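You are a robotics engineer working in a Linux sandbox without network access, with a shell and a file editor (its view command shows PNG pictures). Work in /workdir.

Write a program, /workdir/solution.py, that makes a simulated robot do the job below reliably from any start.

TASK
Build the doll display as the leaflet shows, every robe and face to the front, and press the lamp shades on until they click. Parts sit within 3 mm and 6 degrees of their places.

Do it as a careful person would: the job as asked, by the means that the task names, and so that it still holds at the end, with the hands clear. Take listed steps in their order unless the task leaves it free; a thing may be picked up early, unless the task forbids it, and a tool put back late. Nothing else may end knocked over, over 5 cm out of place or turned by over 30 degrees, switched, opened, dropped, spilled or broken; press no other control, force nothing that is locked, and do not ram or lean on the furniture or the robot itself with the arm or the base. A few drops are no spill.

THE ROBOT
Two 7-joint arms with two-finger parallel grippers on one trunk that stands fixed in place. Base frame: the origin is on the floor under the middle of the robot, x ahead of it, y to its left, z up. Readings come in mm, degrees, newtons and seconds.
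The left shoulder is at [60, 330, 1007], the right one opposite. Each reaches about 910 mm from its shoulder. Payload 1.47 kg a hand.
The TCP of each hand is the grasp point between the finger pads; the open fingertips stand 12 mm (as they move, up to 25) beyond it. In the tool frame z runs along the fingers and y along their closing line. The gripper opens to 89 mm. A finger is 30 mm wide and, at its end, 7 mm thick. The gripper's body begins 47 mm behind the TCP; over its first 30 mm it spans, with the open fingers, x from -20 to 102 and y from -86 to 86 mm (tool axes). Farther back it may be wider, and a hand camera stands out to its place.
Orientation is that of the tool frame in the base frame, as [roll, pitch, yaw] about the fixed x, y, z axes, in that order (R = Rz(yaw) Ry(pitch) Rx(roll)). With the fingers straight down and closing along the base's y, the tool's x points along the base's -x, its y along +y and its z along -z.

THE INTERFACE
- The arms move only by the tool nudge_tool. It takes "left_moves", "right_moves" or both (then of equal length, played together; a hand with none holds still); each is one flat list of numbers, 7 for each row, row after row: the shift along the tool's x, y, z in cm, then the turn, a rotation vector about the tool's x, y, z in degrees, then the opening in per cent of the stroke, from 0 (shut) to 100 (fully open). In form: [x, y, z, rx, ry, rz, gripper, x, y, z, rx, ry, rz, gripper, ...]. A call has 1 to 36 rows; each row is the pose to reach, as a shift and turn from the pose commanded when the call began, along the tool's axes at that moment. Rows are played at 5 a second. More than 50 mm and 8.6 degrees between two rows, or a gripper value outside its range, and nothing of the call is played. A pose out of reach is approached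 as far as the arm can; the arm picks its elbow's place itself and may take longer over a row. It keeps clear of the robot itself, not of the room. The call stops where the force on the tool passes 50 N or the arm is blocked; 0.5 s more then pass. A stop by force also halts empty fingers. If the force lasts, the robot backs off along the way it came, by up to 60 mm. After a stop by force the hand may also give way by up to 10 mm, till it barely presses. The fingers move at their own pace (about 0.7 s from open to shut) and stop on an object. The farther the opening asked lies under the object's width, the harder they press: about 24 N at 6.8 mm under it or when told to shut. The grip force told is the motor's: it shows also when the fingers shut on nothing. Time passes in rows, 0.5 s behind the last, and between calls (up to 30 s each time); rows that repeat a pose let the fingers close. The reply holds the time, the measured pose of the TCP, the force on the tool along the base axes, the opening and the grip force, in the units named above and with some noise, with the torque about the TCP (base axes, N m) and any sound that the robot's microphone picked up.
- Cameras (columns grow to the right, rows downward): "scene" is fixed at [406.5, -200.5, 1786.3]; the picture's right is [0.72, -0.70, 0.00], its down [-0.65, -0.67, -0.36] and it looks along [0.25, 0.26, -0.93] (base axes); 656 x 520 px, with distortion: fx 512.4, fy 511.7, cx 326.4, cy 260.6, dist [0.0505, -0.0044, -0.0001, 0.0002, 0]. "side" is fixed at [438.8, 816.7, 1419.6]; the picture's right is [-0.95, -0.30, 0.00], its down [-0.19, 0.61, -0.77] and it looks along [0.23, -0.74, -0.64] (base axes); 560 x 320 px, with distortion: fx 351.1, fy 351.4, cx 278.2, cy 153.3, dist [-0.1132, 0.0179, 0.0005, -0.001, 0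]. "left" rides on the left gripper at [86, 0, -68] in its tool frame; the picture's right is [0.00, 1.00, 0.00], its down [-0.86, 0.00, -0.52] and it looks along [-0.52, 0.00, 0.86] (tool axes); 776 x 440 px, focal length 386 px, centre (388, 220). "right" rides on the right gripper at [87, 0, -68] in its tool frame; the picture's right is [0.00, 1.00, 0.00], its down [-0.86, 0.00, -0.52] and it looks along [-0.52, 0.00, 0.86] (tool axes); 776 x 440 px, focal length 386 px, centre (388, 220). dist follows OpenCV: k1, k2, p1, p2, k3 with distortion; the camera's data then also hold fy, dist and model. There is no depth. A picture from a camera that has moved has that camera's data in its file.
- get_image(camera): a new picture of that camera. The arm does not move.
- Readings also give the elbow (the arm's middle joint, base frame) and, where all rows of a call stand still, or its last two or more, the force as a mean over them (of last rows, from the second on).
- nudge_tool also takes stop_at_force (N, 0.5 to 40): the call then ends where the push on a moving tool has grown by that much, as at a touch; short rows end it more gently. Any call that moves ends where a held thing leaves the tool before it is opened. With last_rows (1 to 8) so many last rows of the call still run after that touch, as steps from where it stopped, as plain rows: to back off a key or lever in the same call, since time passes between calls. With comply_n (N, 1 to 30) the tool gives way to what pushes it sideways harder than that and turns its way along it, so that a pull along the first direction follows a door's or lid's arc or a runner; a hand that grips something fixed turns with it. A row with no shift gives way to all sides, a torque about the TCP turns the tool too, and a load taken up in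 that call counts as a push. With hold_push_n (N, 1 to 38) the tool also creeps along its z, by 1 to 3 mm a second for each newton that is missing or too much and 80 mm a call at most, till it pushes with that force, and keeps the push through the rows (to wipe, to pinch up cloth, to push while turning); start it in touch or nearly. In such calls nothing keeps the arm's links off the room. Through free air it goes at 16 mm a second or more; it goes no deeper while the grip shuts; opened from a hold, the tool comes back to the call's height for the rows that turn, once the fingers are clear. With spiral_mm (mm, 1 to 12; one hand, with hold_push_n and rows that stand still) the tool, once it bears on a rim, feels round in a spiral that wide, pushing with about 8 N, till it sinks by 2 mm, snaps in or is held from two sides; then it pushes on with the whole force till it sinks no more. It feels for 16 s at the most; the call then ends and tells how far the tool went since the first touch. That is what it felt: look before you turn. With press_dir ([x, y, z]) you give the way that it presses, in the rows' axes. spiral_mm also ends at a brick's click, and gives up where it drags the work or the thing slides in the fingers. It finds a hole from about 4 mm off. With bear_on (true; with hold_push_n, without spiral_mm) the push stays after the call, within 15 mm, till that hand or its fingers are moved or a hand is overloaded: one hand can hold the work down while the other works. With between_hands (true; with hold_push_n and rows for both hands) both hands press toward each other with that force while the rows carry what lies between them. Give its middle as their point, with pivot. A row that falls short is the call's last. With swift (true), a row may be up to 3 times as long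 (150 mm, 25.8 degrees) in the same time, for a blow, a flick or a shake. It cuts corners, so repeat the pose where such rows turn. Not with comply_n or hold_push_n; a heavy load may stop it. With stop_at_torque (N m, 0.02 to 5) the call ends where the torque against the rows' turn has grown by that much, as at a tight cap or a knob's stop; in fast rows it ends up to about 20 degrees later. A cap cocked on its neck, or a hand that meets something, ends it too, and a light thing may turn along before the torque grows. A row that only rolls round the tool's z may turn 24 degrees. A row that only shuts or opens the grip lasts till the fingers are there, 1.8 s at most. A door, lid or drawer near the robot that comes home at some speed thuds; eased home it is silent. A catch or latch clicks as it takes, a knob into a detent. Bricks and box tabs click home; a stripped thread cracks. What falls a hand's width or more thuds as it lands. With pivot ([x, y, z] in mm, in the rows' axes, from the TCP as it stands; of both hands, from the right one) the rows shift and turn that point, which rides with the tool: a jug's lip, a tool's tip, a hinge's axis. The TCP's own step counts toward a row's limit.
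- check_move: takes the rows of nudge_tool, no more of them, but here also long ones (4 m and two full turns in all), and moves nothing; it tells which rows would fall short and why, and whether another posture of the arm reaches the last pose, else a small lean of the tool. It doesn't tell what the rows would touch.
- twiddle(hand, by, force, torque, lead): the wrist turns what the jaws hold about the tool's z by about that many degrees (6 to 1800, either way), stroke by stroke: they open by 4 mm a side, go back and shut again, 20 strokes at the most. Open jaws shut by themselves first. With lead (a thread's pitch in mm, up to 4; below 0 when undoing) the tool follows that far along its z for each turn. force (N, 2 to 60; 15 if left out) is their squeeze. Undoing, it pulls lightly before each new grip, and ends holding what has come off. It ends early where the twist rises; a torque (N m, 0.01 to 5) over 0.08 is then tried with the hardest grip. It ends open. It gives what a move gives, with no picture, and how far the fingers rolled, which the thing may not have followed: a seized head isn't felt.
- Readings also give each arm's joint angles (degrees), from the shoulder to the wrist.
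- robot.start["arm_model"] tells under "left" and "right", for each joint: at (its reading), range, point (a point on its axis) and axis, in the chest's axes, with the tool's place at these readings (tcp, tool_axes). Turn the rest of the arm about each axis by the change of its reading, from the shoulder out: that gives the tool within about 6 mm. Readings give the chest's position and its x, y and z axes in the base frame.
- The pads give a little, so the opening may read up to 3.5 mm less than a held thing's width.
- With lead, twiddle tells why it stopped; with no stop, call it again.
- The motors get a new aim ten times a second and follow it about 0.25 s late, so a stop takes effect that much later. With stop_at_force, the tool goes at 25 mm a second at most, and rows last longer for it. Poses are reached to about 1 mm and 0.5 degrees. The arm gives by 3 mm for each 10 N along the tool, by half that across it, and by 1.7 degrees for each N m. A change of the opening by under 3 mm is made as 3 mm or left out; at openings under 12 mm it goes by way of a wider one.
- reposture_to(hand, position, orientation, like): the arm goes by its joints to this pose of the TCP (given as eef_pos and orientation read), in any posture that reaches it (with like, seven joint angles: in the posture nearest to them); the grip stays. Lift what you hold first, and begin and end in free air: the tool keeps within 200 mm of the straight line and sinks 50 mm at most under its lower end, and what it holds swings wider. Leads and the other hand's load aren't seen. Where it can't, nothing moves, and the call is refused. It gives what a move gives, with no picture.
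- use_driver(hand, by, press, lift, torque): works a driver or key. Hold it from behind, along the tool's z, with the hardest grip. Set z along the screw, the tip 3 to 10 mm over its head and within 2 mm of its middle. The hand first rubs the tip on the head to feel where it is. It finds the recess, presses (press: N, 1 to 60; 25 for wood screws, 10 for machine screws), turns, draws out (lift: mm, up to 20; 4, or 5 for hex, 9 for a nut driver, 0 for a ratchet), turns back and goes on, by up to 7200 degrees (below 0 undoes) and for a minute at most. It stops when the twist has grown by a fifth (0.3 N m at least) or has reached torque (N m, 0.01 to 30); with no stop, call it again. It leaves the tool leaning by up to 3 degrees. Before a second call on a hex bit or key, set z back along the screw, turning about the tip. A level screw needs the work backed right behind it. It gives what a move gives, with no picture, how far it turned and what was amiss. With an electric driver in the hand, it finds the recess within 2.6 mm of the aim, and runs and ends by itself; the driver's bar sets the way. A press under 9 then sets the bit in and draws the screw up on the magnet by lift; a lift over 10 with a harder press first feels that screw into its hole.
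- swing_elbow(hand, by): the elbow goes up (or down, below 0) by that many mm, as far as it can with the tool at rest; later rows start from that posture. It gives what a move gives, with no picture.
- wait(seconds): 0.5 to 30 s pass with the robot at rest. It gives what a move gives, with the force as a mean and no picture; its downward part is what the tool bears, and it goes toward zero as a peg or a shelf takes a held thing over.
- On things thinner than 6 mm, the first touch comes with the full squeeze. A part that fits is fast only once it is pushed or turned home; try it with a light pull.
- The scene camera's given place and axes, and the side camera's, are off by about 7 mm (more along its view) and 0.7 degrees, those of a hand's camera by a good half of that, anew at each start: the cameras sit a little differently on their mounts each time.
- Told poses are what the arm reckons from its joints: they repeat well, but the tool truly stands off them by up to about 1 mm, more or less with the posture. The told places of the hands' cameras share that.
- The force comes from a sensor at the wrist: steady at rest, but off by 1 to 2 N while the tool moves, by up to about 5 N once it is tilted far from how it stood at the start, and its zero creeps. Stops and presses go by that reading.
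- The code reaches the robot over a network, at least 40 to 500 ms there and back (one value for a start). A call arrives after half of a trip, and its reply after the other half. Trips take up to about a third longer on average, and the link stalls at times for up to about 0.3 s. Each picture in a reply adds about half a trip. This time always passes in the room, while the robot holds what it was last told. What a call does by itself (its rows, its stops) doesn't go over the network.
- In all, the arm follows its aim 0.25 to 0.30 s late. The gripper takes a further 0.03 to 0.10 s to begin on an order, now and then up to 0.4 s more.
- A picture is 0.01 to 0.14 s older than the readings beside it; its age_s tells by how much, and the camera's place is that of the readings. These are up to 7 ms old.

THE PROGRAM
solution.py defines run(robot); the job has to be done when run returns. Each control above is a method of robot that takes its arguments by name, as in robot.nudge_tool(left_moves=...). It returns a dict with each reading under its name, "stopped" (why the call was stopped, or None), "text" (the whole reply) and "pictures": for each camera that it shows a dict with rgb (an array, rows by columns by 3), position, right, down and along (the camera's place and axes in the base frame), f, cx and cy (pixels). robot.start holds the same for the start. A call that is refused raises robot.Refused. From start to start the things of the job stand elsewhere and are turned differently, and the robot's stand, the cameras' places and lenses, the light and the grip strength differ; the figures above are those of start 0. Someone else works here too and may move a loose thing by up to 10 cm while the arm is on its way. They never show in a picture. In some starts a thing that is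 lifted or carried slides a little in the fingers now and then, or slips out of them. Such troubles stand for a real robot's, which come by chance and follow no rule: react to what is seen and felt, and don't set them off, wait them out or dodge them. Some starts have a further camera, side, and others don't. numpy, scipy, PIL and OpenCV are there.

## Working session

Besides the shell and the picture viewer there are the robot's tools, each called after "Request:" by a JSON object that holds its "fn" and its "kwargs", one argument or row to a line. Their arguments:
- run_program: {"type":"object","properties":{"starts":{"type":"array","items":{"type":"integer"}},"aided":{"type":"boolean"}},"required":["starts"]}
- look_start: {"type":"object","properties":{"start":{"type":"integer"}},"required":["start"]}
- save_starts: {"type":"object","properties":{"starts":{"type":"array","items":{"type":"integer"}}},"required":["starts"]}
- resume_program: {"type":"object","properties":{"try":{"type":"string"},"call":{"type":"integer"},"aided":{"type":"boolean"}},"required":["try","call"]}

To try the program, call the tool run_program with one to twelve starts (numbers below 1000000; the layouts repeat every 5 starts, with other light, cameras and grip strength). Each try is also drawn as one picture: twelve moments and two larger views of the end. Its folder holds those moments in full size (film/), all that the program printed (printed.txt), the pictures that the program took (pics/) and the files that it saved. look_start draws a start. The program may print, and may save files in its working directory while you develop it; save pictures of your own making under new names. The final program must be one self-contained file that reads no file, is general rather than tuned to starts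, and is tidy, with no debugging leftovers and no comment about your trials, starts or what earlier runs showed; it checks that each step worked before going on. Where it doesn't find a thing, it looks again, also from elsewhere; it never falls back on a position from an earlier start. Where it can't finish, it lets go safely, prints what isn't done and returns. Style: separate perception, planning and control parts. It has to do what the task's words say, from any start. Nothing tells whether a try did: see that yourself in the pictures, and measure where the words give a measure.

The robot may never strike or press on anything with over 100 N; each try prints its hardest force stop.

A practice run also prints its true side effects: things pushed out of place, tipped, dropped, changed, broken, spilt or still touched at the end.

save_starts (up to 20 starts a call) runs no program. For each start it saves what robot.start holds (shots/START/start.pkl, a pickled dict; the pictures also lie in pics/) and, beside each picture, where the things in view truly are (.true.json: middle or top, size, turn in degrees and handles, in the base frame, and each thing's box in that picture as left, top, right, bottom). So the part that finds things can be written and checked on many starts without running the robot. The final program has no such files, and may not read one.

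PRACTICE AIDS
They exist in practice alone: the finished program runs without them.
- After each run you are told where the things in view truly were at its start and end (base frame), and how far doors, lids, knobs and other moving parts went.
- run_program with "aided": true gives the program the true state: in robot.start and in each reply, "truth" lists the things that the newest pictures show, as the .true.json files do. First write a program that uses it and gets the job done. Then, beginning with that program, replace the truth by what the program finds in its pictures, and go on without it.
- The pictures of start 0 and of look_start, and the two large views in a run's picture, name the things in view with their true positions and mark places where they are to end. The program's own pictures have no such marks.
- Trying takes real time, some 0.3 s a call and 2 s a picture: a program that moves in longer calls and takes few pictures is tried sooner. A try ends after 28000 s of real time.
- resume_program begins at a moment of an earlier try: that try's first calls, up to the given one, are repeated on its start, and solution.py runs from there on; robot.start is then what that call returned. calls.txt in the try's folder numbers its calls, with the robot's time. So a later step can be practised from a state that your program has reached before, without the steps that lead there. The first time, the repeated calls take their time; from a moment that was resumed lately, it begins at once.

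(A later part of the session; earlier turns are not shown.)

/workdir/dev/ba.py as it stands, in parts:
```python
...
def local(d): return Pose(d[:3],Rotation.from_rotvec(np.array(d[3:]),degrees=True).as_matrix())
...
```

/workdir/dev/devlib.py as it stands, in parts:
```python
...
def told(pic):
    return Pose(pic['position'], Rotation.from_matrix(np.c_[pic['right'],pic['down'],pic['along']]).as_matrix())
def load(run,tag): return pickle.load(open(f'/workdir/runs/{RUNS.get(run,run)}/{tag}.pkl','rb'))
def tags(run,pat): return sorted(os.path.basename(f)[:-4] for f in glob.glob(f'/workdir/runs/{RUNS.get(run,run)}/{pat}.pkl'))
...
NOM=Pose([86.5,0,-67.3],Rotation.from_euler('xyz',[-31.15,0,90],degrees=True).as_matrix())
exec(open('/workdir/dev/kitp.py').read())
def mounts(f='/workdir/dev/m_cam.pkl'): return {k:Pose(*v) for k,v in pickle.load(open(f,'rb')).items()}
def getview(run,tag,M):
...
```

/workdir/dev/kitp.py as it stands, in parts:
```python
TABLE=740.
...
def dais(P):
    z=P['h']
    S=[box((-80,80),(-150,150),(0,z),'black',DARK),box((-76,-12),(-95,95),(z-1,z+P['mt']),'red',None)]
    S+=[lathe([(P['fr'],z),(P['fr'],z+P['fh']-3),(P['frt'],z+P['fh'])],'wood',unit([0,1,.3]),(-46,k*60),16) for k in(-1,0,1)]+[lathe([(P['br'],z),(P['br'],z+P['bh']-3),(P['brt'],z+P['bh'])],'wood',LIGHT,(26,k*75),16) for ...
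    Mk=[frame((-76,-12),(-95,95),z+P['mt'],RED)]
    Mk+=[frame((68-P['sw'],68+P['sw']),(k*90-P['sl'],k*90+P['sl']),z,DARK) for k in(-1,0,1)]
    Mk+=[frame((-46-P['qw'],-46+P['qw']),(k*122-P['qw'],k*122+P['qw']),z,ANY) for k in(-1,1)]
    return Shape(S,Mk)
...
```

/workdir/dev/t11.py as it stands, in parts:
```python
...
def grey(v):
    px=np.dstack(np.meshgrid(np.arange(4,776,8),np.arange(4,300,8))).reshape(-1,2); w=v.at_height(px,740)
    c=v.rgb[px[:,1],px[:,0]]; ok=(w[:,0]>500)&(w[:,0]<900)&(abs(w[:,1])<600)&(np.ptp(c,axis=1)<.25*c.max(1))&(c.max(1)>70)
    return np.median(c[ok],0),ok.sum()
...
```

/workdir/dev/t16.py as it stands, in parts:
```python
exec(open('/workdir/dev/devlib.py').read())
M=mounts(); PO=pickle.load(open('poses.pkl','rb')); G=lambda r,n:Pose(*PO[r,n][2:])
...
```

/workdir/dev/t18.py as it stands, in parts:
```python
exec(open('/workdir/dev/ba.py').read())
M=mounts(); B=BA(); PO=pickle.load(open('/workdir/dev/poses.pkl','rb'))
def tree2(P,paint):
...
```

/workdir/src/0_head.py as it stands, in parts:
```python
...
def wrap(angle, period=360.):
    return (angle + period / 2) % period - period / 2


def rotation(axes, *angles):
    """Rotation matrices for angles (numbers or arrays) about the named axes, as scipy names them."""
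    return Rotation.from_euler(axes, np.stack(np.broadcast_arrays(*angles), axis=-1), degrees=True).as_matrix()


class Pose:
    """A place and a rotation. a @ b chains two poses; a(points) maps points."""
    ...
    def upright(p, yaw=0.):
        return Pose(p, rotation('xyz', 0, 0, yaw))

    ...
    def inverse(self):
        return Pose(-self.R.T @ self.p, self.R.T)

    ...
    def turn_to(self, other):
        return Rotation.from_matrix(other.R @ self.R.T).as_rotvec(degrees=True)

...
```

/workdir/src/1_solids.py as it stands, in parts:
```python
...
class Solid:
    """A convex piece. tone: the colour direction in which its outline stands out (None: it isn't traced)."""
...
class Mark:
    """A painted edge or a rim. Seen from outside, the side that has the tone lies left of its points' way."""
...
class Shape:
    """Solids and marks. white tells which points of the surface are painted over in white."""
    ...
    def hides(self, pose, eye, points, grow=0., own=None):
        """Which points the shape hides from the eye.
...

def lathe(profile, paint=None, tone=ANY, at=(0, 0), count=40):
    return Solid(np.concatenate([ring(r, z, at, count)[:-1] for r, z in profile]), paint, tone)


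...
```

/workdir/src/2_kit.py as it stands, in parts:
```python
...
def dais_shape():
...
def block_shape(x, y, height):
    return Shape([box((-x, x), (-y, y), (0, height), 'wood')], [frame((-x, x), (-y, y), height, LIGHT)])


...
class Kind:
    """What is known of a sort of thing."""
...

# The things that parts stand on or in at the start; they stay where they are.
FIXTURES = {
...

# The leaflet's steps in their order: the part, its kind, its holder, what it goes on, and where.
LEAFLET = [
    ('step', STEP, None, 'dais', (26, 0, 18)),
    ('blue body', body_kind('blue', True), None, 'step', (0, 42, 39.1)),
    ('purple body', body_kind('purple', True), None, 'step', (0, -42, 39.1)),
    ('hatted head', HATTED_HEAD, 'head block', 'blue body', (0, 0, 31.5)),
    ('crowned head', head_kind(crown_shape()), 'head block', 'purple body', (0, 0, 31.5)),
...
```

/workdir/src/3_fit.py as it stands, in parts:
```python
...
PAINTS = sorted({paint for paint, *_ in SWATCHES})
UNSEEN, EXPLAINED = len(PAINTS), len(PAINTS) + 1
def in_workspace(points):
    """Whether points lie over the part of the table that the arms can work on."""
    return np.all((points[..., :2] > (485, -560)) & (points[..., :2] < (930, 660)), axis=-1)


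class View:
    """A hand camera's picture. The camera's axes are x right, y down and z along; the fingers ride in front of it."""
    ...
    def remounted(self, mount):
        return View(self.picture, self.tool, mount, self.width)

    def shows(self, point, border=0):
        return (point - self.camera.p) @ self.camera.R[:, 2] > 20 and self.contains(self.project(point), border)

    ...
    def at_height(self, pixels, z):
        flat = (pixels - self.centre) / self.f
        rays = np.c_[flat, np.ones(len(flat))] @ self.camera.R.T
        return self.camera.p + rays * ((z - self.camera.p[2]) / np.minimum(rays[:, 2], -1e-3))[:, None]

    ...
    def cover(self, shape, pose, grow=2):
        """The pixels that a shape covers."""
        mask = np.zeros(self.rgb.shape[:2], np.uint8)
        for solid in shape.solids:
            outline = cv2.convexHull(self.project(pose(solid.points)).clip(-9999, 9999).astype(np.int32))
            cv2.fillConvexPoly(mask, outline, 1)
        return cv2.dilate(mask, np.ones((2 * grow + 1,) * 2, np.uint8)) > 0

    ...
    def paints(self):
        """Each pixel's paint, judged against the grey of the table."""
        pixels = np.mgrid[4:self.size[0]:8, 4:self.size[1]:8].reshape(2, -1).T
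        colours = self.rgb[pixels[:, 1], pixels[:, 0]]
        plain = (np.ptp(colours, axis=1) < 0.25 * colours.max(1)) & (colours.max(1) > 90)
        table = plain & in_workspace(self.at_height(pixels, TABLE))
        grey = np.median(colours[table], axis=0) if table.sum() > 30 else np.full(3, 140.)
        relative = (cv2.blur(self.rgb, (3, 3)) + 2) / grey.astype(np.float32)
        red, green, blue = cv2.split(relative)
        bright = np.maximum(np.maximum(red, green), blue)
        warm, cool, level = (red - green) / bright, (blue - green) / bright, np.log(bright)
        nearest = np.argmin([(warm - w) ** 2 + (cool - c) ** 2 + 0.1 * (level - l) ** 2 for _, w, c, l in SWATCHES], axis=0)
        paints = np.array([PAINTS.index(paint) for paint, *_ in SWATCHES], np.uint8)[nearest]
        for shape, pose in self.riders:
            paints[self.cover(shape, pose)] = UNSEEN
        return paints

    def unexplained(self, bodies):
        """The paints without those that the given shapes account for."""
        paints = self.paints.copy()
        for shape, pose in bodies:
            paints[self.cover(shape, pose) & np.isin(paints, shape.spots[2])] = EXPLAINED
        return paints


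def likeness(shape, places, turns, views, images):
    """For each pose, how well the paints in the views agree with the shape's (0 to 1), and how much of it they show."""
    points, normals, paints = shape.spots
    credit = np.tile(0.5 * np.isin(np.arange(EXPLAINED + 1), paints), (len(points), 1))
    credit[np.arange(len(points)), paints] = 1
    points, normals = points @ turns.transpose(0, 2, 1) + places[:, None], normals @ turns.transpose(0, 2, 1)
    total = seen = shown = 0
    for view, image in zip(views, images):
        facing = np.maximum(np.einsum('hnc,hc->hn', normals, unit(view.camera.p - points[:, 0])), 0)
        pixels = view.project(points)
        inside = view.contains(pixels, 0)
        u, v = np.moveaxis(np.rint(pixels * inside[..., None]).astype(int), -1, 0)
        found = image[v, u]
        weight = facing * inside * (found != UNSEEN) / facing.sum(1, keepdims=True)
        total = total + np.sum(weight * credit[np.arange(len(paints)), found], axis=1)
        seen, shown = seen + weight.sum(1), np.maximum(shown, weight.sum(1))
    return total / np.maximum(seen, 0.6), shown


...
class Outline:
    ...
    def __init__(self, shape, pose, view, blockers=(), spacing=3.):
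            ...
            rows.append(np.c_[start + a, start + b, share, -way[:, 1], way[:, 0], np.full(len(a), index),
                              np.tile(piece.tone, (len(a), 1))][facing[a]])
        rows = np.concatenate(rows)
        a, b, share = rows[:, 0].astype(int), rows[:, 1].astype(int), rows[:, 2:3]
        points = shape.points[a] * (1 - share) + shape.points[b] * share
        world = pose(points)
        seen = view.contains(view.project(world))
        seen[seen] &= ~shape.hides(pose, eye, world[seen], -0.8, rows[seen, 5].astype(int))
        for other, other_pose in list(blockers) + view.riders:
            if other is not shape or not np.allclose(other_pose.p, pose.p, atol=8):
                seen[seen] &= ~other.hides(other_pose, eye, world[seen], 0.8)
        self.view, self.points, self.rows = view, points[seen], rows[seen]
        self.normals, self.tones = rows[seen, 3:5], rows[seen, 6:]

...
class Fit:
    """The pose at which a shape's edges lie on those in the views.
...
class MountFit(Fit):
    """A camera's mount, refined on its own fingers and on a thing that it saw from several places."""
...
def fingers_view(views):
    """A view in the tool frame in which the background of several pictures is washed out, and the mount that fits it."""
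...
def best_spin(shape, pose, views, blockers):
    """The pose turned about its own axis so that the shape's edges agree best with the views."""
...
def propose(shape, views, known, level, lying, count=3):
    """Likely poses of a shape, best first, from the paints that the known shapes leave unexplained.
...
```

```bash
cd /workdir/src; python3 - <<'E'
s=open('3_fit.py').read()
s=s.replace('''        for other, other_pose in list(blockers) + view.riders:
            if other is not shape or not np.allclose(other_pose.p, pose.p, atol=8):
                seen[seen] &= ~other.hides(other_pose, eye, world[seen], 0.8)
''','''        for other, other_pose in list(blockers) + [rider for rider in view.riders if rider[0] is not shape]:
            seen[seen] &= ~other.hides(other_pose, eye, world[seen], 0.8)
''')
open('3_fit.py','w').write(s)
E
cat > 4_scene.py <<'E'
class Thing:
    """A thing in the room. Its pose is kept relative to its base: a thing that bears it, an arm, or None for the floor."""

    def __init__(self, name, kind, holder=None, support=None, seat=None):
        self.name, self.kind, self.shape = name, kind, kind.shape
        self.holder, self.support, self.seat = holder, support, seat
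        self.base = self.local = self.berth = None

    @property
    def known(self):
        return self.local is not None and (not isinstance(self.base, Thing) or self.base.known)

    @property
    def held(self):
        return self.base is not None and not isinstance(self.base, Thing)

    @property
    def pose(self):
        return self.local if self.base is None else self.base.pose @ self.local

    @property
    def home(self):
        """Where the leaflet wants it."""
        return self.support.pose @ self.seat

    def put(self, pose, base):
        self.base, self.local = base, pose if base is None else base.pose.inverse() @ pose

    def rests_on(self, other):
        return isinstance(self.base, Thing) and (self.base is other or self.base.rests_on(other))

    def misfit(self):
        """How far it is from its home: sideways, upward, in lean and in turn."""
        off = self.home.inverse() @ self.pose
        turn = 0 if self.kind.symmetry == SPINS else wrap(off.yaw, 360 / self.kind.symmetry)
        return np.hypot(*off.p[:2]), off.p[2], off.tilt, turn


class Scene:
    """Where the things are, as far as the pictures have shown."""
    SURE = 0.6  # the share of its edges that a thing has to show

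    def __init__(self):
        self.things = {name: Thing(name, kind) for name, kind in FIXTURES.items()}
        for name, kind, holder, support, seat in LEAFLET:
            self.things[name] = Thing(name, kind, self.things.get(holder), self.things[support], Pose(seat))
        self.dais, self.parts = self.things['dais'], [self.things[name] for name, *_ in LEAFLET]

    def bodies(self, without=None):
        return [(thing.shape, thing.pose) for thing in self.things.values() if thing.known and thing is not without]

    @staticmethod
    def best_views(shape, pose, views, count=4):
        """The nearest views that have a shape at this pose in sight."""
        middle = pose(shape.centre)
        views = [view for view in views if view.shows(middle, -view.f * shape.radius / 400 if shape.radius > 45 else 5)]
        return sorted(views, key=lambda view: np.linalg.norm(view.camera.p - middle))[:count]

    def fit(self, thing, guess, views, reach=3., rise=1., play=None):
        """The thing's pose near a guess: within about reach sideways, rise upward and play in lean."""
        turn = min(10., np.degrees(reach / thing.shape.radius))
        slack = [reach, reach, rise, *(play or thing.kind.play), turn]
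        if guess.tilt > 20:
            slack = [reach] * 3 + [turn, turn, 3 * turn]
        return Fit(thing.shape, guess, views, slack, self.bodies(thing), guess.R, (0, 0, 0) if guess.tilt <= 20 else None)

    def track(self, thing, views, **slack):
        """Corrects a thing's pose by the views; tells whether they show it there."""
        fit = self.fit(thing, thing.pose, views, **slack)
        if fit.score < self.SURE or fit.count < 20:
            return False
        thing.put(fit.pose, thing.base)
        return True

    def respin(self, thing, views):
        """Finds out anew which way a thing faces."""
        if thing.shape.marks and thing.shape.radius < 45:
            thing.put(best_spin(thing.shape, thing.pose, views, self.bodies(thing)), thing.base)

    def track_held(self, thing, view):
        """Corrects the pose of a thing in the fingers; tells whether the view shows it there."""
        grip = thing.pose.inverse()(view.tool.p + 8 * view.tool.R[:, 2])
        lean = 12 if thing.shape.radius < 45 else 3
        fit = Fit(thing.shape, thing.pose, [view], [2.5, 1, 2.5, lean / 3, lean / 2, lean / 3], (), view.tool.R, (0, 0, grip[2]))
        if fit.score < self.SURE or fit.count < 20:
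            return False
        thing.put(fit.pose, thing.base)
        return True

    def merit(self, thing, pose, views):
        """A guess refined by the views, and how well they then agree with the thing (0 to 1)."""
        shape, views, others = thing.shape, self.best_views(thing.shape, pose, views), self.bodies(thing)
        if not views:
            return 0, pose
        fit = self.fit(thing, pose, views, 5.)
        if shape.marks and shape.radius < 45:
            fit = self.fit(thing, best_spin(shape, fit.pose, views[:3], others), views, 1.5)
        agreement = likeness(shape, fit.pose.p[None], fit.pose.R[None], views, [view.unexplained(others) for view in views])[0][0]
        return fit.score * min(1., fit.count / 40) * min(1., agreement / 0.6), fit.pose

    def guesses(self, thing, views):
        """Groups of (pose, base) at which a lost thing may be, the likelier groups first."""
        known = self.bodies(thing)
        if thing.holder and thing.holder.known:
            holes = [thing.holder.pose @ hole for hole in thing.holder.kind.holes]
            holes = [hole for hole in holes if all(np.linalg.norm(pose.p - hole.p) > 18 or shape is thing.holder.shape
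                                                   for shape, pose in known)]
            yield [(hole, thing.holder) for hole in holes]
        if not thing.holder:
            yield [(pose, None) for pose in propose(thing.shape, views, known, TABLE, False)]
        if thing.support:
            yield [(pose, None) for pose in propose(thing.shape, views, known, TABLE, True)]

    def find(self, thing, views):
        """Looks for a thing all over the views; tells whether it was found."""
        thing.local, found = None, [(0.45, None, None)]
        for group in self.guesses(thing, views):
            found += [(*self.merit(thing, pose, views), base) for pose, base in group]
            merit, pose, base = max(found, key=lambda entry: entry[0])
            if merit > 0.65:
                break
        if pose is not None:
            thing.put(pose, base)
            if base is not None and base is thing.holder:
                thing.berth = Pose.upright(thing.local.p, thing.local.yaw)
        return pose is not None
E
cat > ../dev/lib2.py <<'E'
import glob, pickle, json, sys, time, os
for f in sorted(glob.glob('/workdir/src/[0-9]*.py')): exec(open(f).read())
np.set_printoptions(precision=2,suppress=True,linewidth=170)
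_s=open('/workdir/dev/devlib.py').read()
exec(_s[_s.index('RUNS='):_s.index("exec(open('/workdir/dev/kitp.py')")])
def mounts(f='/workdir/dev/m_cam.pkl'): return {k:Pose(*v) for k,v in pickle.load(open(f,'rb')).items()}
def getview(run,tag,M=None):
    d=load(run,tag); h='r' if tag[0]=='r' else 'l'
    return View(d['pic'],told(d['pic'])@NOM.inverse(),NOM if M is None else M[run[0],h],d['w'])
E
cat > ../dev/u1.py <<'E'
exec(open('/workdir/dev/lib2.py').read())
M=mounts(); PO=pickle.load(open('/workdir/dev/poses.pkl','rb'))
for run in sys.argv[1]:
    t0=time.time(); sc=Scene(); VS=[]
    for h in 'lr':
        V=[getview(run,t) for t in tags(run,h+'s?')+tags(run,h+'d[0-2]')]
        fv=fingers_view(V); V=[v.remounted(fv.camera) for v in V]
        assert sc.find(sc.dais,V)
        mf=MountFit(fv,sc.dais.shape,sc.dais.pose,V)
        e=M[run,h].inverse()@fv.camera; e2=M[run,h].inverse()@mf.mount
        print(run,h,e.p,Pose().turn_to(e),'->',e2.p,Pose().turn_to(e2),round(mf.score,2),(mf.pose.p-PO[run,'dais'][2]))
        VS+=[v.remounted(mf.mount) for v in V[:3]]
    print('calib',time.time()-t0)
    om=sc.merit
    def merit(th,p,v):
        r=om(th,p,v); L.append(r[0]); return r
    sc.merit=merit
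    for n,th in sc.things.items():
        L=[]; t1=time.time(); ok=sc.find(th,VS)
        if not ok: print(n,'NONE',np.array(L)); continue
        k=min((k for k in PO if k[0]==run),key=lambda k:np.linalg.norm(PO[k][2]-th.pose.p)); T=Pose(*PO[k][2:])
        print(n.ljust(17),k[1].ljust(7),(th.pose.p-T.p).round(1),round(wrap(th.pose.yaw-T.yaw,360/th.kind.symmetry)),np.sort(L)[::-1][:5],'%.1fs'%(time.time()-t1))
    print(time.time()-t0)
E
cd ../dev; OMP_NUM_THREADS=1 python3 u1.py 1
```

```text
1 l [-0.17  0.26 -0.17] [0.13 0.11 0.07] -> [-0.2   0.16 -0.17] [ 0.05  0.08 -0.02] 0.97 [-0.18 -0.16  0.75]
1 r [-0.13  0.17  0.04] [0.15 0.09 0.04] -> [-0.11 -0.31  0.26] [-0.15  0.1   0.07] 0.97 [-0.03 -0.71 -0.81]
calib 2.862255811691284
dais              dais    [ 0.  -0.6 -0.2] 0 [0.94 0.59 0.56] 1.0s
head block NONE [0.03 0.1  0.03]
rack NONE [0.05 0.01 0.04]
stem block        hat     [ 5.1  7.5 -7.6] 7 [0.6  0.48 0.21] 0.8s
step              step    [-0.  -0.5 -0.5] 0 [0.92 0.59 0.55] 0.8s
blue body         blue    [-0.6 -0.9  0.7] 0 [0.74] 0.9s
purple body       purple  [-0.6 -0.5  1. ] -1 [0.89] 0.9s
hatted head       bare2   [ -8.1 -25.1  28.9] -47 [0.55 0.52 0.42] 1.5s
crowned head NONE [0.35 0.29 0.44]
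right stem NONE [0.1  0.05 0.19 0.32 0.4 ]
left stem NONE [0.1  0.05 0.19 0.32 0.4 ]
left shade        shade0  [-1.2 -0.5  0.5] 2 [0.84 0.81 0.37] 0.7s
right shade       shade1  [-0.9 -0.7  0.3] 0 [0.78 0.43 0.41] 0.7s
right leaf NONE [0.28 0.36 0.13]
left leaf NONE [0.28 0.36 0.13]
middle leaf NONE [0.28 0.36 0.13]
pink body         pink    [-0.8 -0.5  0.2] 0 [0.89 0.46 0.32] 1.4s
yellow body       yellow  [-0.3 -0.5  0.9] 0 [0.79] 0.9s
green body        green   [-0.7 -0.5  0.2] 0 [0.85 0.23] 1.1s
left bare head    bare0   [ 0.2 16.8 46.4] 41 [0.74 0.7  0.42] 1.5s
middle bare head  bare1   [3.7 7.1 1.4] 137 [0.74 0.46 0.38] 1.4s
right bare head   stem0   [23.6 -2.  29.9] 177 [0.5  0.41 0.35] 1.4s
green tree NONE [0.42 0.41]
pink tree         ptree   [-0.6 -0.4  0.4] 0 [0.86 0.22 0.19] 1.9s
29.022971868515015
```

```bash
cd /workdir/src; python3 - <<'E'
s=open('3_fit.py').read()
s=s.replace('''        for shape, pose in self.riders:
            paints[self.cover(shape, pose)] = UNSEEN
''','''        wood = np.argwhere(paints == PAINTS.index('wood'))
        paints[tuple(wood[~in_workspace(self.at_height(wood[:, ::-1], TABLE))].T)] = PAINTS.index('grey')
        for shape, pose in self.riders:
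            paints[self.cover(shape, pose)] = UNSEEN
''')
s=s.replace('''"""Each pixel's paint, judged against the grey of the table."""''','''"""Each pixel's paint, judged against the grey of the table. The wooden floor counts as grey."""''')
open('3_fit.py','w').write(s)
E
cd ../dev; (OMP_NUM_THREADS=1 python3 u1.py 02 > /tmp/o1 &  OMP_NUM_THREADS=1 python3 u1.py 13 > /tmp/o2; wait); cat /tmp/o1 /tmp/o2
```

```text
0 l [ 0.    0.03 -0.01] [0.01 0.01 0.05] -> [-0.09  0.02 -0.02] [-0.    0.04  0.  ] 0.97 [-0.26  0.1   0.27]
0 r [ 0.18  0.19 -0.05] [ 0.14 -0.05  0.07] -> [-0.12 -0.07  0.04] [-0.03  0.07  0.02] 0.97 [ 0.1  -0.4  -0.13]
calib 2.9889578819274902
dais              dais    [ 0.1 -0.2 -0.4] 0 [0.96 0.59 0.21] 1.0s
head block        hblock  [-0.1 -0.2  0.1] 0 [0.89 0.57 0.17] 0.8s
rack              leaf1   [-0.3 -6.  -6.7] -90 [0.52 0.17 0.11] 0.8s
stem block        sblock  [-0.3  0.1 -0.9] 0 [0.94 0.49 0.45] 0.7s
step              step    [-0.5 -0.2 -0.5] 0 [0.87 0.56 0.49] 0.8s
blue body         blue    [-0.3 -0.2  0.4] 1 [0.8] 0.9s
purple body       purple  [-0.1 -0.2  0.3] -1 [0.9  0.14] 1.2s
hatted head       hat     [-0.  -0.4  0. ] -2 [0.99 0.75 0.74 0.73 0.36] 3.1s
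crowned head      crown   [ 0.1 -0.2  0. ] 1 [0.93 0.61 0.6  0.56 0.02] 2.8s
right stem        stem0   [-0.2  0.1 -0.6] 0 [0.81 0.28] 0.1s
left stem NONE [0.28 0.4  0.27 0.05]
left shade        shade1  [-0.1 -0.4  0.1] 4 [0.94 0.93 0.49] 0.8s
right shade       shade0  [-0.2 -0.3  0.3] -2 [0.93 0.48 0.47] 0.8s
right leaf        leaf2   [ 0.4 -0.2 -0.2] 0 [0.99 0.99 0.99 0.99 0.71] 0.9s
left leaf         leaf0   [-0.1 -0.  -0.3] 0 [0.71 0.71 0.71 0.22 0.21] 0.6s
middle leaf NONE [0.07 0.07 0.07 0.07 0.15 0.05 0.  ]
pink body         pink    [ 0.2 -0.1 -0. ] 0 [0.94 0.39 0.31] 1.5s
yellow body       yellow  [-0.1 -0.2  0.1] 1 [0.85] 1.0s
green body        green   [-0.2 -0.2 -0.8] 0 [0.98 0.19] 1.4s
left bare head    bare2   [-0.2 -0.4  0. ] -2 [1.   0.99 0.99 0.02 0.01] 3.1s
middle bare head  bare0   [-0.2 -0.5  0. ] -1 [0.99 0.99 0.   0.   0.  ] 2.7s
right bare head   bare1   [-0.2 -0.2 -0.2] 1 [0.99 0.   0.   0.   0.  ] 2.4s
green tree        gtree   [-0.3  0.2 -0.2] 0 [0.86] 1.3s
pink tree         ptree   [-0.3  0.3 -0.4] -1 [0.85 0.27 0.14] 2.4s
35.800191164016724
2 l [-0.09  0.62 -0.62] [0.34 0.09 0.08] -> [ 0.02  0.19 -0.45] [0.08 0.   0.01] 0.89 [ 0.07 -0.15  0.72]
2 r [ 0.25  0.37 -0.4 ] [ 0.22 -0.09  0.06] -> [-0.21  0.11 -0.25] [ 0.08  0.08 -0.04] 0.96 [ 0.4  -0.06  0.09]
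calib 2.808894395828247
dais              dais    [ 0.1 -0.1  0.8] 0 [0.94 0.63 0.57] 1.0s
head block        hblock  [ 0.3 -0.1  0.9] 0 [0.92 0.61 0.23] 0.8s
rack              leaf2   [ 0.4 17.4 -6.2] 90 [0.57 0.22 0.19] 0.8s
stem block        sblock  [ 0.1  0.1 -0.3] 0 [0.99 0.5  0.42] 0.8s
step              step    [ -0.3 -10.8  -0.8] 0 [0.74 0.63 0.58] 0.8s
blue body         blue    [-0.3 -0.3  1.6] 0 [0.85 0.07] 1.1s
purple body       purple  [ 0.  -0.3  1. ] -3 [0.92 0.25 0.11] 1.5s
hatted head       hat     [0.5 0.2 1.1] 4 [0.99 0.77 0.76 0.76 0.36] 3.2s
crowned head      crown   [0.9 0.2 1. ] -1 [0.92 0.62 0.61 0.55 0.03] 2.8s
right stem        stem0   [-0.   0.2  0.3] 0 [0.81 0.53] 0.1s
left stem         stem1   [-0.3  0.4 -0.1] 0 [0.53 0.38 0.2  0.2 ] 0.9s
left shade        shade0  [ 0.5 -0.3  0.7] 2 [0.95 0.92 0.55] 0.8s
right shade       shade1  [ 0.4 -0.1  0.7] 1 [0.92 0.53 0.47] 0.8s
right leaf        leaf2   [ 0.3 -0.3  0.5] 0 [0.96 0.95 0.95 0.95 0.95] 1.1s
left leaf NONE [0.18 0.2  0.2  0.2  0.2  0.01 0.   0.   0.   0.   0.36 0.16 0.24]
middle leaf NONE [0.18 0.2  0.2  0.2  0.2  0.01 0.   0.   0.   0.   0.36 0.16 0.24]
pink body         pink    [0.7 0.1 0.6] 0 [0.96 0.5  0.33] 1.5s
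yellow body       yellow  [ 0.2 -0.2  0.8] -2 [0.87] 1.0s
green body        green   [ 0.5 -0.   0.7] 0 [0.96 0.28 0.25] 1.6s
left bare head    bare2   [ 0.1 -0.   1.2] 1 [0.99 0.99 0.98 0.04 0.02] 3.3s
middle bare head  bare1   [-0.1 -0.   1. ] 0 [0.99 0.98 0.02 0.01 0.01] 3.0s
right bare head   bare0   [ 0.2 -0.   1.2] 1 [0.98 0.01 0.01 0.01 0.  ] 2.6s
green tree        gtree   [0.5 0.3 0.8] 1 [0.78 0.35] 2.2s
pink tree         ptree   [-0.5  0.7  0.5] -1 [0.88 0.28 0.23] 2.3s
40.24717402458191
1 l [-0.17  0.26 -0.17] [0.13 0.11 0.07] -> [-0.2   0.16 -0.17] [ 0.05  0.08 -0.02] 0.97 [-0.18 -0.16  0.75]
1 r [-0.13  0.17  0.04] [0.15 0.09 0.04] -> [-0.11 -0.31  0.26] [-0.15  0.1   0.07] 0.97 [-0.03 -0.71 -0.81]
calib 2.85036039352417
dais              dais    [ 0.  -0.6 -0.2] 0 [0.94 0.59 0.56] 1.0s
head block        hblock  [-0.6 -0.7  0.2] 0 [0.87 0.59 0.48] 0.8s
rack              sblock  [-42.2  11.6  -0.9] 90 [0.47 0.47 0.13] 0.8s
stem block        rack    [-27.1 -10.3   0.3] 0 [0.51 0.51 0.36] 0.9s
step              step    [-0.  -0.5 -0.5] 0 [0.92 0.6  0.6 ] 0.8s
blue body         blue    [-0.6 -0.9  0.7] 0 [0.74] 0.9s
purple body       purple  [-0.6 -0.5  1. ] -1 [0.89] 0.9s
hatted head       hat     [-0.9 -0.6  0.5] -1 [0.95 0.77 0.77 0.74 0.37] 3.1s
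crowned head      crown   [-0.  -0.7  0.4] 0 [0.87 0.55 0.53 0.49 0.02] 2.7s
right stem NONE [0.04 0.13 0.36 0.2  0.26]
left stem NONE [0.04 0.13 0.36 0.2  0.26]
left shade        shade0  [-1.2 -0.5  0.5] 0 [0.86 0.8  0.41] 0.7s
right shade       shade1  [-0.9 -0.8  0.2] -2 [0.79 0.4  0.38] 0.8s
right leaf        leaf2   [  2.1  -4.8 148.5] 83 [0.63 0.18 0.1  0.   0.  ] 1.6s
left leaf         leaf0   [-0.3 -1.  -0.6] 0 [0.61 0.17 0.1  0.   0.  ] 1.6s
middle leaf NONE [0.   0.   0.   0.   0.   0.   0.   0.   0.   0.   0.   0.   0.   0.17 0.  ]
pink body         pink    [-0.8 -0.5  0.2] 0 [0.89 0.46 0.32] 1.5s
yellow body       yellow  [-0.3 -0.5  0.9] 0 [0.79] 1.0s
green body        green   [-0.7 -0.5  0.2] 0 [0.85 0.23] 1.3s
left bare head    bare2   [-0.4 -0.6 -0.2] 0 [0.97 0.95 0.94 0.03 0.01] 3.0s
middle bare head  bare1   [-0.4 -0.6 -0.1] -2 [0.95 0.94 0.01 0.01 0.01] 2.6s
right bare head   bare0   [-0.5 -0.9  0.1] -5 [0.94 0.01 0.01 0.   0.  ] 2.3s
green tree        gtree   [-0.8 -0.  -0.3] 2 [0.61 0.43] 2.3s
pink tree         ptree   [-0.6 -0.4  0.4] 0 [0.86 0.19 0.14] 2.2s
38.99720358848572
3 l [-0.05  0.52 -0.38] [0.26 0.09 0.11] -> [ 0.01  0.22 -0.28] [0.07 0.02 0.04] 0.98 [ 0.05 -0.04  0.92]
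3 r [-0.06 -0.08  0.15] [-0.01  0.08  0.07] -> [-0.16 -0.24  0.2 ] [-0.1   0.11  0.05] 0.95 [-0.04 -0.87 -0.73]
calib 2.8086977005004883
dais              dais    [ 0.2 -0.4  0.2] 0 [0.89 0.56 0.52] 1.1s
head block        hblock  [-0.5 -0.5  0.3] 0 [0.85 0.53 0.18] 0.8s
rack              rack    [ 0.6  0.1 -1.2] 0 [0.52 0.17 0.12] 0.8s
stem block        sblock  [ 0.1  0.4 -1.1] 0 [0.99 0.54 0.47] 0.8s
step              step    [ -0.3 -12.4  -0.9] 0 [0.74 0.62 0.58] 0.8s
blue body         blue    [-0.8 -0.6  0.3] 1 [0.73] 0.8s
purple body       purple  [-0.5 -0.6  0.9] -3 [0.84 0.18] 1.2s
hatted head       hat     [-0.6 -0.4  0.7] -1 [0.96 0.78 0.77 0.76 0.37] 3.0s
crowned head      crown   [ 0.3 -0.3  0.2] 2 [0.86 0.53 0.49 0.42 0.02] 2.7s
right stem        stem1   [-0.6  0.6 -0.1] -1 [0.83 0.69] 0.1s
left stem         stem0   [-0.5  0.5 -0.1] 0 [0.69] 0.1s
left shade        shade0  [-0.8 -0.5  0.1] 0 [0.88 0.49 0.46] 0.8s
right shade NONE [0.31 0.44 0.03 0.36 0.29 0.43]
right leaf        leaf2   [ 0.5 -0.1  0.2] 0 [0.84 0.84 0.84 0.84 0.74] 1.0s
left leaf         leaf0   [ 0.7  0.2 -1.1] 0 [0.81 0.81 0.79 0.38 0.37] 0.6s
middle leaf NONE [0.14 0.25 0.26 0.25 0.06 0.09 0.  ]
pink body         pink    [-0.8 -0.5  0.2] -1 [0.92 0.47 0.33] 1.4s
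yellow body       yellow  [-0.3 -0.6  0.4] 1 [0.74] 1.0s
green body        green   [-0.3 -0.   0.5] 2 [0.91 0.3  0.25] 1.5s
left bare head    bare1   [-0.3 -0.5  0. ] 0 [0.99 0.96 0.96 0.02 0.01] 3.3s
middle bare head  bare0   [-0.4 -0.5  0.7] -1 [0.96 0.96 0.02 0.01 0.  ] 3.0s
right bare head   bare2   [-0.3 -0.6  0.2] -5 [0.96 0.02 0.01 0.   0.  ] 2.5s
green tree        gtree   [0.4 0.3 0.5] 0 [0.87] 1.2s
pink tree         ptree   [-0.3  0.   0.2] 2 [0.93 0.26 0.2 ] 2.3s
36.00759243965149
```

```bash
cd /workdir/src; python3 - <<'E'
s=open('1_solids.py').read()
s=s.replace('''def lathe(profile''','''def assembly(bodies):
    """One shape from several, each at its pose."""
    return Shape([Solid(pose(solid.points), solid.paint, solid.tone) for shape, pose in bodies for solid in shape.solids],
                 [Mark(pose(mark.points), mark.normals @ pose.R.T, mark.tone) for shape, pose in bodies for mark in shape.marks])


def lathe(profile''')
open('1_solids.py','w').write(s)
s=open('2_kit.py').read()
a=s.index("# The things that parts stand on"); b=s.index("# The leaflet's steps")
s=s[:a]+'''# The things that parts stand on or in; they stay where they are. A holder's holes come in the order in which it is packed.
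FIXTURES = {
    'dais': Kind(dais_shape()),
    'rack': Kind(block_shape(52.5, 68.6, 22), holes=tuple(
        Pose((0, y, 6), rotation('xyz', 0, lean, 90)) for y, lean in ((-38.6, -3), (51.1, 3), (6.1, 3)))),
    'head block': Kind(block_shape(45, 75, 24), holes=tuple(
        Pose((x, y, 9)) for x, y in ((-26, -28), (-26, 28), (26, 56), (26, 0), (26, -56)))),
    'stem block': Kind(block_shape(25, 55, 22), holes=(Pose((0, -28, 10)), Pose((0, 28, 10)))),
}

'''+s[b:]
open('2_kit.py','w').write(s)
s=open('4_scene.py').read()
a=s.index("class Scene:")
s=s[:a]+'''class Scene:
    """Where the things are, as far as the pictures have shown."""
    SURE = 0.6  # the share of its edges that a thing has to show

    def __init__(self):
        self.things = {name: Thing(name, kind) for name, kind in FIXTURES.items()}
        holes = {name: iter(kind.holes) for name, kind in FIXTURES.items()}
        for name, kind, holder, support, seat in LEAFLET:
            thing = self.things[name] = Thing(name, kind, self.things.get(holder), self.things[support], Pose(seat))
            if holder:
                thing.base, thing.local = thing.holder, next(holes[holder])
        self.dais, self.parts = self.things['dais'], [self.things[name] for name, *_ in LEAFLET]

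    def bodies(self, without=None):
        return [(thing.shape, thing.pose) for thing in self.things.values() if thing.known and thing is not without]

    def load(self, thing, pose=Pose()):
        """A thing's shape and those of all that it bears, each with its pose."""
        return [(thing.shape, pose)] + [body for other in self.things.values() if other.base is thing and other.local
                                        for body in self.load(other, pose @ other.local)]

    @staticmethod
    def best_views(shape, pose, views, count=4):
        """The nearest views that have a shape at this pose in sight."""
        middle = pose(shape.centre)
        views = [view for view in views if view.shows(middle, -0.7 * shape.radius if shape.radius > 45 else 5)]
        return sorted(views, key=lambda view: np.linalg.norm(view.camera.p - middle))[:count]

    def fit(self, thing, shape, guess, views, reach=3., rise=1., play=None):
        """A pose near a guess: within about reach sideways, rise upward and play in lean."""
        turn = min(10., np.degrees(reach / shape.radius))
        if guess.tilt > 20:
            return Fit(shape, guess, views, [reach] * 3 + [turn, turn, 3 * turn], self.bodies(thing), guess.R)
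        slack = [reach, reach, rise, *(play or thing.kind.play), turn]
        return Fit(shape, guess, views, slack, self.bodies(thing), guess.R, (0, 0, 0))

    def accept(self, thing, fit):
        sure = fit.score > self.SURE and fit.count >= 20
        if sure:
            thing.put(fit.pose, thing.base)
        return sure

    def track(self, thing, views, **slack):
        """Corrects a thing's pose by the views; tells whether they show it there."""
        return self.accept(thing, self.fit(thing, thing.shape, thing.pose, views, **slack))

    def track_held(self, thing, view):
        """The same for a thing in the fingers."""
        height = thing.pose.inverse()(view.tool.p + 8 * view.tool.R[:, 2])[2]
        lean = 4 if thing.shape.radius < 45 else 1
        slack = [2.5, 1, 2.5, lean, 1.5 * lean, lean]
        return self.accept(thing, Fit(thing.shape, thing.pose, [view], slack, (), view.tool.R, (0, 0, height)))

    def merit(self, thing, shape, pose, views):
        """How well the views agree with a shape near a guess (0 to 1), and the pose at which they do."""
        views, others = self.best_views(shape, pose, views), self.bodies(thing)
        if not views:
            return 0, pose
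        pose = self.fit(thing, shape, pose, views, 4 + shape.radius / 15).pose
        if shape.marks and shape.radius < 45:
            pose = best_spin(shape, pose, views[:3], others)
        fit = self.fit(thing, shape, pose, views, 1 + shape.radius / 40)
        agreement = likeness(shape, fit.pose.p[None], fit.pose.R[None], views, [view.unexplained(others) for view in views])[0][0]
        return fit.score * min(1., fit.count / 40) * min(1., agreement / 0.4), fit.pose

    def guesses(self, thing, shape, last, views):
        """Groups of (pose, base) at which a thing may be, the likelier groups first."""
        if last:
            yield [last]
        known = self.bodies(thing)
        if thing.holder and thing.holder.known:
            taken = [other.pose.p for other in self.parts if other.known and other.base is thing.holder]
            holes = [thing.holder.pose @ hole for hole in thing.holder.kind.holes]
            yield [(hole, thing.holder) for hole in holes if all(np.linalg.norm(p - hole.p) > 15 for p in taken)]
        if not thing.holder:
            turns = (0, 180) if thing.support is None else (0,)
            yield [(pose @ Pose.upright((0, 0, 0), turn), None) for pose in propose(shape, views, known, TABLE, False) for turn in turns]
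        if thing.support:
            yield [(pose, None) for pose in propose(shape, views, known, TABLE, True)]

    def find(self, thing, views):
        """Looks for a thing where it was, then all over the views; tells whether it was found."""
        load = self.load(thing)
        shape = assembly(load) if len(load) > 1 else thing.shape
        last, thing.local = (thing.pose, thing.base) if thing.known else None, None
        found = [(0.5, None, None)]
        for group in self.guesses(thing, shape, last, views):
            found += [(*self.merit(thing, shape, pose, views), base) for pose, base in group]
            merit, pose, base = max(found, key=lambda entry: entry[0])
            if merit > 0.7:
                break
        if pose:
            thing.put(pose, base)
        return pose is not None
'''
s=s.replace("self.base = self.local = self.berth = None","self.base = self.local = None")
open('4_scene.py','w').write(s)
s=open('../dev/u1.py').read()
s=s.replace("def merit(th,p,v):","def merit(*a):").replace("om(th,p,v)","om(*a)").replace("k=min((k for k in PO if k[0]==run),key=lambda k:np.linalg.norm(PO[k][2]-th.pose.p))","k=min((k for k in PO if k[0]==run),key=lambda k:np.linalg.norm(PO[k][2]-th.pose.p))").replace("        print(n.ljust","        if max(L)<.8 or np.linalg.norm(th.pose.p-T.p)>2 or len(L)>3: print(n.ljust").replace("        print(run,h,e.p","        0 and print(run,h,e.p")
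open('../dev/u1.py','w').write(s)
E
cd ../dev; (OMP_NUM_THREADS=1 python3 u1.py 024 > /tmp/o1 &  OMP_NUM_THREADS=1 python3 u1.py 13 > /tmp/o2; wait); cat /tmp/o1 /tmp/o2
```

```text
calib 3.5140187740325928
rack              leaf1   [-0.2 -6.3 -6.4] -90 [0.89 0.7  0.38 0.17 0.13] 1.9s
head block        hblock  [-0.  -0.2 -0. ] 0 [0.88 0.61 0.53 0.39 0.36] 3.1s
stem block        sblock  [-0.3  0.1 -0.8] 0 [0.96 0.96 0.39 0.38 0.38] 2.2s
left stem NONE [0.43 0.43 0.33 0.31 0.  ]
middle leaf NONE [0.14 0.14 0.23 0.01 0.18]
31.287872076034546
calib 3.469470500946045
rack              rack    [0.2 0.  0.2] 0 [0.9  0.72 0.55 0.38 0.27] 2.0s
head block        hblock  [ 0.3 -0.1  0.8] 0 [0.89 0.68 0.57 0.44 0.33] 3.0s
stem block        sblock  [ 0.1  0.2 -0.2] -180 [0.98 0.98 0.47 0.47 0.47] 2.1s
right stem        shade1  [-2.4  4.5 52.7] 3 [0.56 0.53 0.53 0.33 0.21] 1.3s
right shade       pink    [ 72.  -50.6  12.9] -2 [0.55 0.54 0.53 0.52 0.51] 2.0s
middle leaf NONE [0.14 0.14 0.27 0.2  0.04]
33.02562427520752
calib 3.4144325256347656
rack              rack    [-0.7  0.3 -0.1] 0 [0.79 0.62 0.47 0.31 0.23] 2.0s
head block        hblock  [ 0.3 -0.2 -0.7] 0 [0.88 0.64 0.55 0.54 0.44] 3.0s
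stem block        sblock  [-0.9  0.1  0.2] -180 [0.9  0.89 0.38 0.37 0.35] 2.2s
left stem         shade1  [-1.7  4.5 50.1] 2 [0.54 0.48 0.48 0.44 0.34] 1.3s
right shade       shade0  [99.7  4.2  1.3] -2 [0.61 0.55 0.55 0.5  0.47] 1.9s
middle leaf NONE [0.16 0.16 0.01 0.   0.2 ]
30.779022216796875
calib 3.654822587966919
rack              rack    [-0.1 -0.4 -0.5] 0 [0.84 0.67 0.67 0.41 0.21] 2.0s
head block        hblock  [-0.6 -0.7  0.1] 0 [0.86 0.62 0.58 0.52 0.44] 3.2s
stem block        sblock  [-0.3 -0.3 -0.7] -180 [0.89 0.89 0.47 0.47 0.47] 2.5s
left stem         stem0   [-0.7 -0.5 -0.9] 1 [0.6  0.6  0.43 0.32 0.15] 1.3s
right shade       shade1  [-0.8 -0.8  0.1] 0 [0.79 0.35 0.34] 1.0s
middle leaf NONE [0.21 0.21 0.27 0.02 0.1 ]
31.24844217300415
calib 3.470608711242676
rack              rack    [ 0.4 -0.1 -0.3] 0 [0.89 0.71 0.71 0.53 0.41] 2.0s
head block        hblock  [-0.5 -0.5  0.3] 0 [0.85 0.61 0.52 0.37 0.27] 3.1s
stem block        sblock  [ 0.1  0.3 -1.1] 180 [0.97 0.97 0.26 0.25 0.2 ] 1.9s
right stem        stem1   [-0.8  0.6 -0.3] 0 [0.76] 0.1s
right shade       shade1  [-0.3 -1.1 -0.5] 1 [0.78 0.44 0.42] 1.0s
middle leaf NONE [0.38 0.38 0.15 0.05 0.04]
29.38234519958496
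```

```bash
cd /workdir/src; python3 - <<'E'
s=open('3_fit.py').read()
s=s.replace('''    credit[np.arange(len(points)), paints] = 1
''','''    credit[np.arange(len(points)), paints], credit[:, EXPLAINED] = 1, 0.3
''')
open('3_fit.py','w').write(s)
s=open('4_scene.py').read()
s=s.replace("found = [(0.5, None, None)]","found = [(self.SURE, None, None)]")
s=s.replace("min(1., agreement / 0.4)","min(1., agreement / 0.35)")
open('4_scene.py','w').write(s)
E
cd ../dev; (OMP_NUM_THREADS=1 python3 u1.py 024 > /tmp/o1 &  OMP_NUM_THREADS=1 python3 u1.py 13 > /tmp/o2; wait); cat /tmp/o1 /tmp/o2
```

```text
calib 3.6156005859375
rack              leaf1   [-0.2 -6.3 -6.4] -90 [0.89 0.7  0.51 0.32 0.13] 1.9s
head block        hblock  [-0.  -0.2 -0. ] 0 [0.88 0.6  0.54 0.53 0.42] 3.0s
stem block        sblock  [-0.3  0.1 -0.8] 0 [0.96 0.96 0.39 0.38 0.37] 2.2s
left stem NONE [0.56 0.56 0.33 0.02 0.02]
middle leaf NONE [0.47 0.47 0.08 0.19 0.38]
31.4488468170166
calib 3.4973702430725098
rack              rack    [0.2 0.  0.1] 0 [0.9  0.72 0.55 0.36 0.24] 1.9s
head block        hblock  [ 0.3 -0.1  0.8] 0 [0.89 0.68 0.57 0.57 0.46] 3.0s
stem block        sblock  [ 0.1  0.2 -0.2] -180 [0.98 0.98 0.47 0.47 0.47] 2.1s
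right stem NONE [0.53 0.53 0.24 0.6  0.41]
middle leaf NONE [0.48 0.48 0.26 0.09 0.3 ]
32.21448874473572
calib 3.3626747131347656
rack              rack    [-0.7  0.3 -0.1] 0 [0.79 0.62 0.47 0.31 0.19] 1.9s
head block        hblock  [ 0.3 -0.2 -0.7] 0 [0.88 0.64 0.55 0.54 0.44] 2.9s
stem block        sblock  [-0.9  0.1  0.2] -180 [0.9  0.89 0.38 0.37 0.35] 2.1s
left stem         stem0   [-0.5 -0.1 -0. ] 2 [0.61 0.61 0.28 0.26 0.15] 1.3s
right shade       shade1  [ 0.3 -1.  -1.8] 3 [0.9  0.55 0.46] 1.0s
middle leaf NONE [0.55 0.55 0.14 0.02 0.21]
30.464025497436523
calib 3.605703592300415
rack              rack    [-0.1 -0.4 -0.5] 0 [0.84 0.68 0.27 0.21 0.17] 1.9s
head block        hblock  [-0.6 -0.7  0.1] 0 [0.86 0.62 0.58 0.51 0.44] 3.0s
stem block        sblock  [-0.3 -0.3 -0.7] -180 [0.89 0.89 0.47 0.47 0.47] 2.4s
left stem         stem0   [-0.7 -0.5 -0.9] 1 [0.78] 0.1s
right shade       shade1  [-0.8 -0.8  0.1] 0 [0.79 0.35 0.34] 1.1s
middle leaf       leaf1   [ 0.5  0.5 -0.7] 0 [0.66 0.66 0.21 0.13 0.06] 1.3s
30.208559036254883
calib 3.4004640579223633
rack              rack    [ 0.4 -0.1 -0.3] 0 [0.89 0.71 0.52 0.41 0.34] 1.9s
head block        hblock  [-0.5 -0.5  0.3] 0 [0.85 0.61 0.51 0.51 0.4 ] 2.9s
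stem block        sblock  [ 0.1  0.3 -1.1] 180 [0.97 0.97 0.26 0.25 0.2 ] 1.9s
right stem        stem1   [-0.8  0.6 -0.3] 0 [0.76] 0.1s
right shade       shade1  [-0.3 -1.1 -0.5] 1 [0.78 0.44 0.42] 1.0s
27.66588521003723
```

```bash
cd /workdir/src; python3 - <<'E'
s=open('4_scene.py').read()
a=s.index("        agreement = likeness(shape, fit"); b=s.index("    def guesses")
s=s[:a]+"        return fit.score * min(1., fit.count / 40), fit.pose\n\n"+s[b:]
s=s.replace('''        views, others = self.best_views(shape, pose, views), self.bodies(thing)
''','''        views = self.best_views(shape, pose, views)
''').replace("views[:3], others)","views[:3], self.bodies(thing))")
open('4_scene.py','w').write(s)
s=open('3_fit.py').read()
s=s.replace("credit[np.arange(len(points)), paints], credit[:, EXPLAINED] = 1, 0.3","credit[np.arange(len(points)), paints] = 1")
open('3_fit.py','w').write(s)
E
cd ../dev; (OMP_NUM_THREADS=1 python3 u1.py 024 > /tmp/o1 &  OMP_NUM_THREADS=1 python3 u1.py 13 > /tmp/o2; wait); cat /tmp/o1 /tmp/o2
```

```text
calib 3.2706596851348877
rack              leaf1   [-0.2 -6.3 -6.4] -90 [0.89 0.7  0.38 0.18 0.13] 1.9s
head block        hblock  [-0.  -0.2 -0. ] 0 [0.88 0.61 0.53 0.39 0.36] 2.8s
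stem block        sblock  [-0.3  0.1 -0.8] 0 [0.96 0.96 0.39 0.38 0.38] 1.9s
middle leaf       leaf1   [ 1.2  3.6 -0.7] 0 [0.78] 0.1s
25.530438899993896
calib 3.282092809677124
rack              rack    [0.2 0.  0.2] 0 [0.9  0.72 0.55 0.38 0.27] 2.0s
head block        hblock  [ 0.3 -0.1  0.8] 0 [0.89 0.68 0.57 0.44 0.33] 2.9s
stem block        sblock  [ 0.1  0.2 -0.2] -180 [0.98 0.98 0.47 0.47 0.47] 1.8s
right stem NONE [0.53 0.53 0.21 0.33 0.56]
middle leaf       leaf1   [ 1.2  2.  -0.4] 0 [0.81] 0.1s
27.35542058944702
calib 3.2337827682495117
rack              rack    [-0.7  0.3 -0.1] 0 [0.79 0.62 0.47 0.31 0.23] 2.0s
head block        hblock  [ 0.3 -0.2 -0.7] 0 [0.88 0.64 0.55 0.54 0.44] 2.8s
stem block        sblock  [-0.9  0.1  0.2] -180 [0.9  0.89 0.38 0.37 0.35] 1.9s
right shade       shade1  [ 0.3 -1.  -1.8] 3 [0.9  0.55 0.46] 0.9s
middle leaf       leaf1   [ 2.2  7.2 -0.6] 0 [0.8] 0.1s
26.19982600212097
calib 3.348952054977417
rack              rack    [-0.1 -0.4 -0.5] 0 [0.84 0.67 0.67 0.41 0.21] 2.0s
head block        hblock  [-0.6 -0.7  0.1] 0 [0.86 0.62 0.58 0.52 0.44] 2.8s
stem block        sblock  [-0.3 -0.3 -0.7] -180 [0.89 0.89 0.47 0.47 0.47] 2.1s
right shade       shade1  [-0.8 -0.8  0.1] 0 [0.79 0.35 0.34] 0.9s
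25.121195793151855
calib 3.3529016971588135
rack              rack    [ 0.4 -0.1 -0.3] 0 [0.89 0.71 0.71 0.53 0.41] 2.0s
head block        hblock  [-0.5 -0.5  0.3] 0 [0.85 0.61 0.52 0.37 0.27] 2.8s
stem block        sblock  [ 0.1  0.3 -1.1] 180 [0.97 0.97 0.26 0.25 0.2 ] 1.7s
right stem        stem1   [-0.8  0.6 -0.3] 0 [0.76] 0.1s
right shade       shade1  [-0.3 -1.1 -0.5] 1 [0.78 0.44 0.42] 0.9s
25.5229709148407
```

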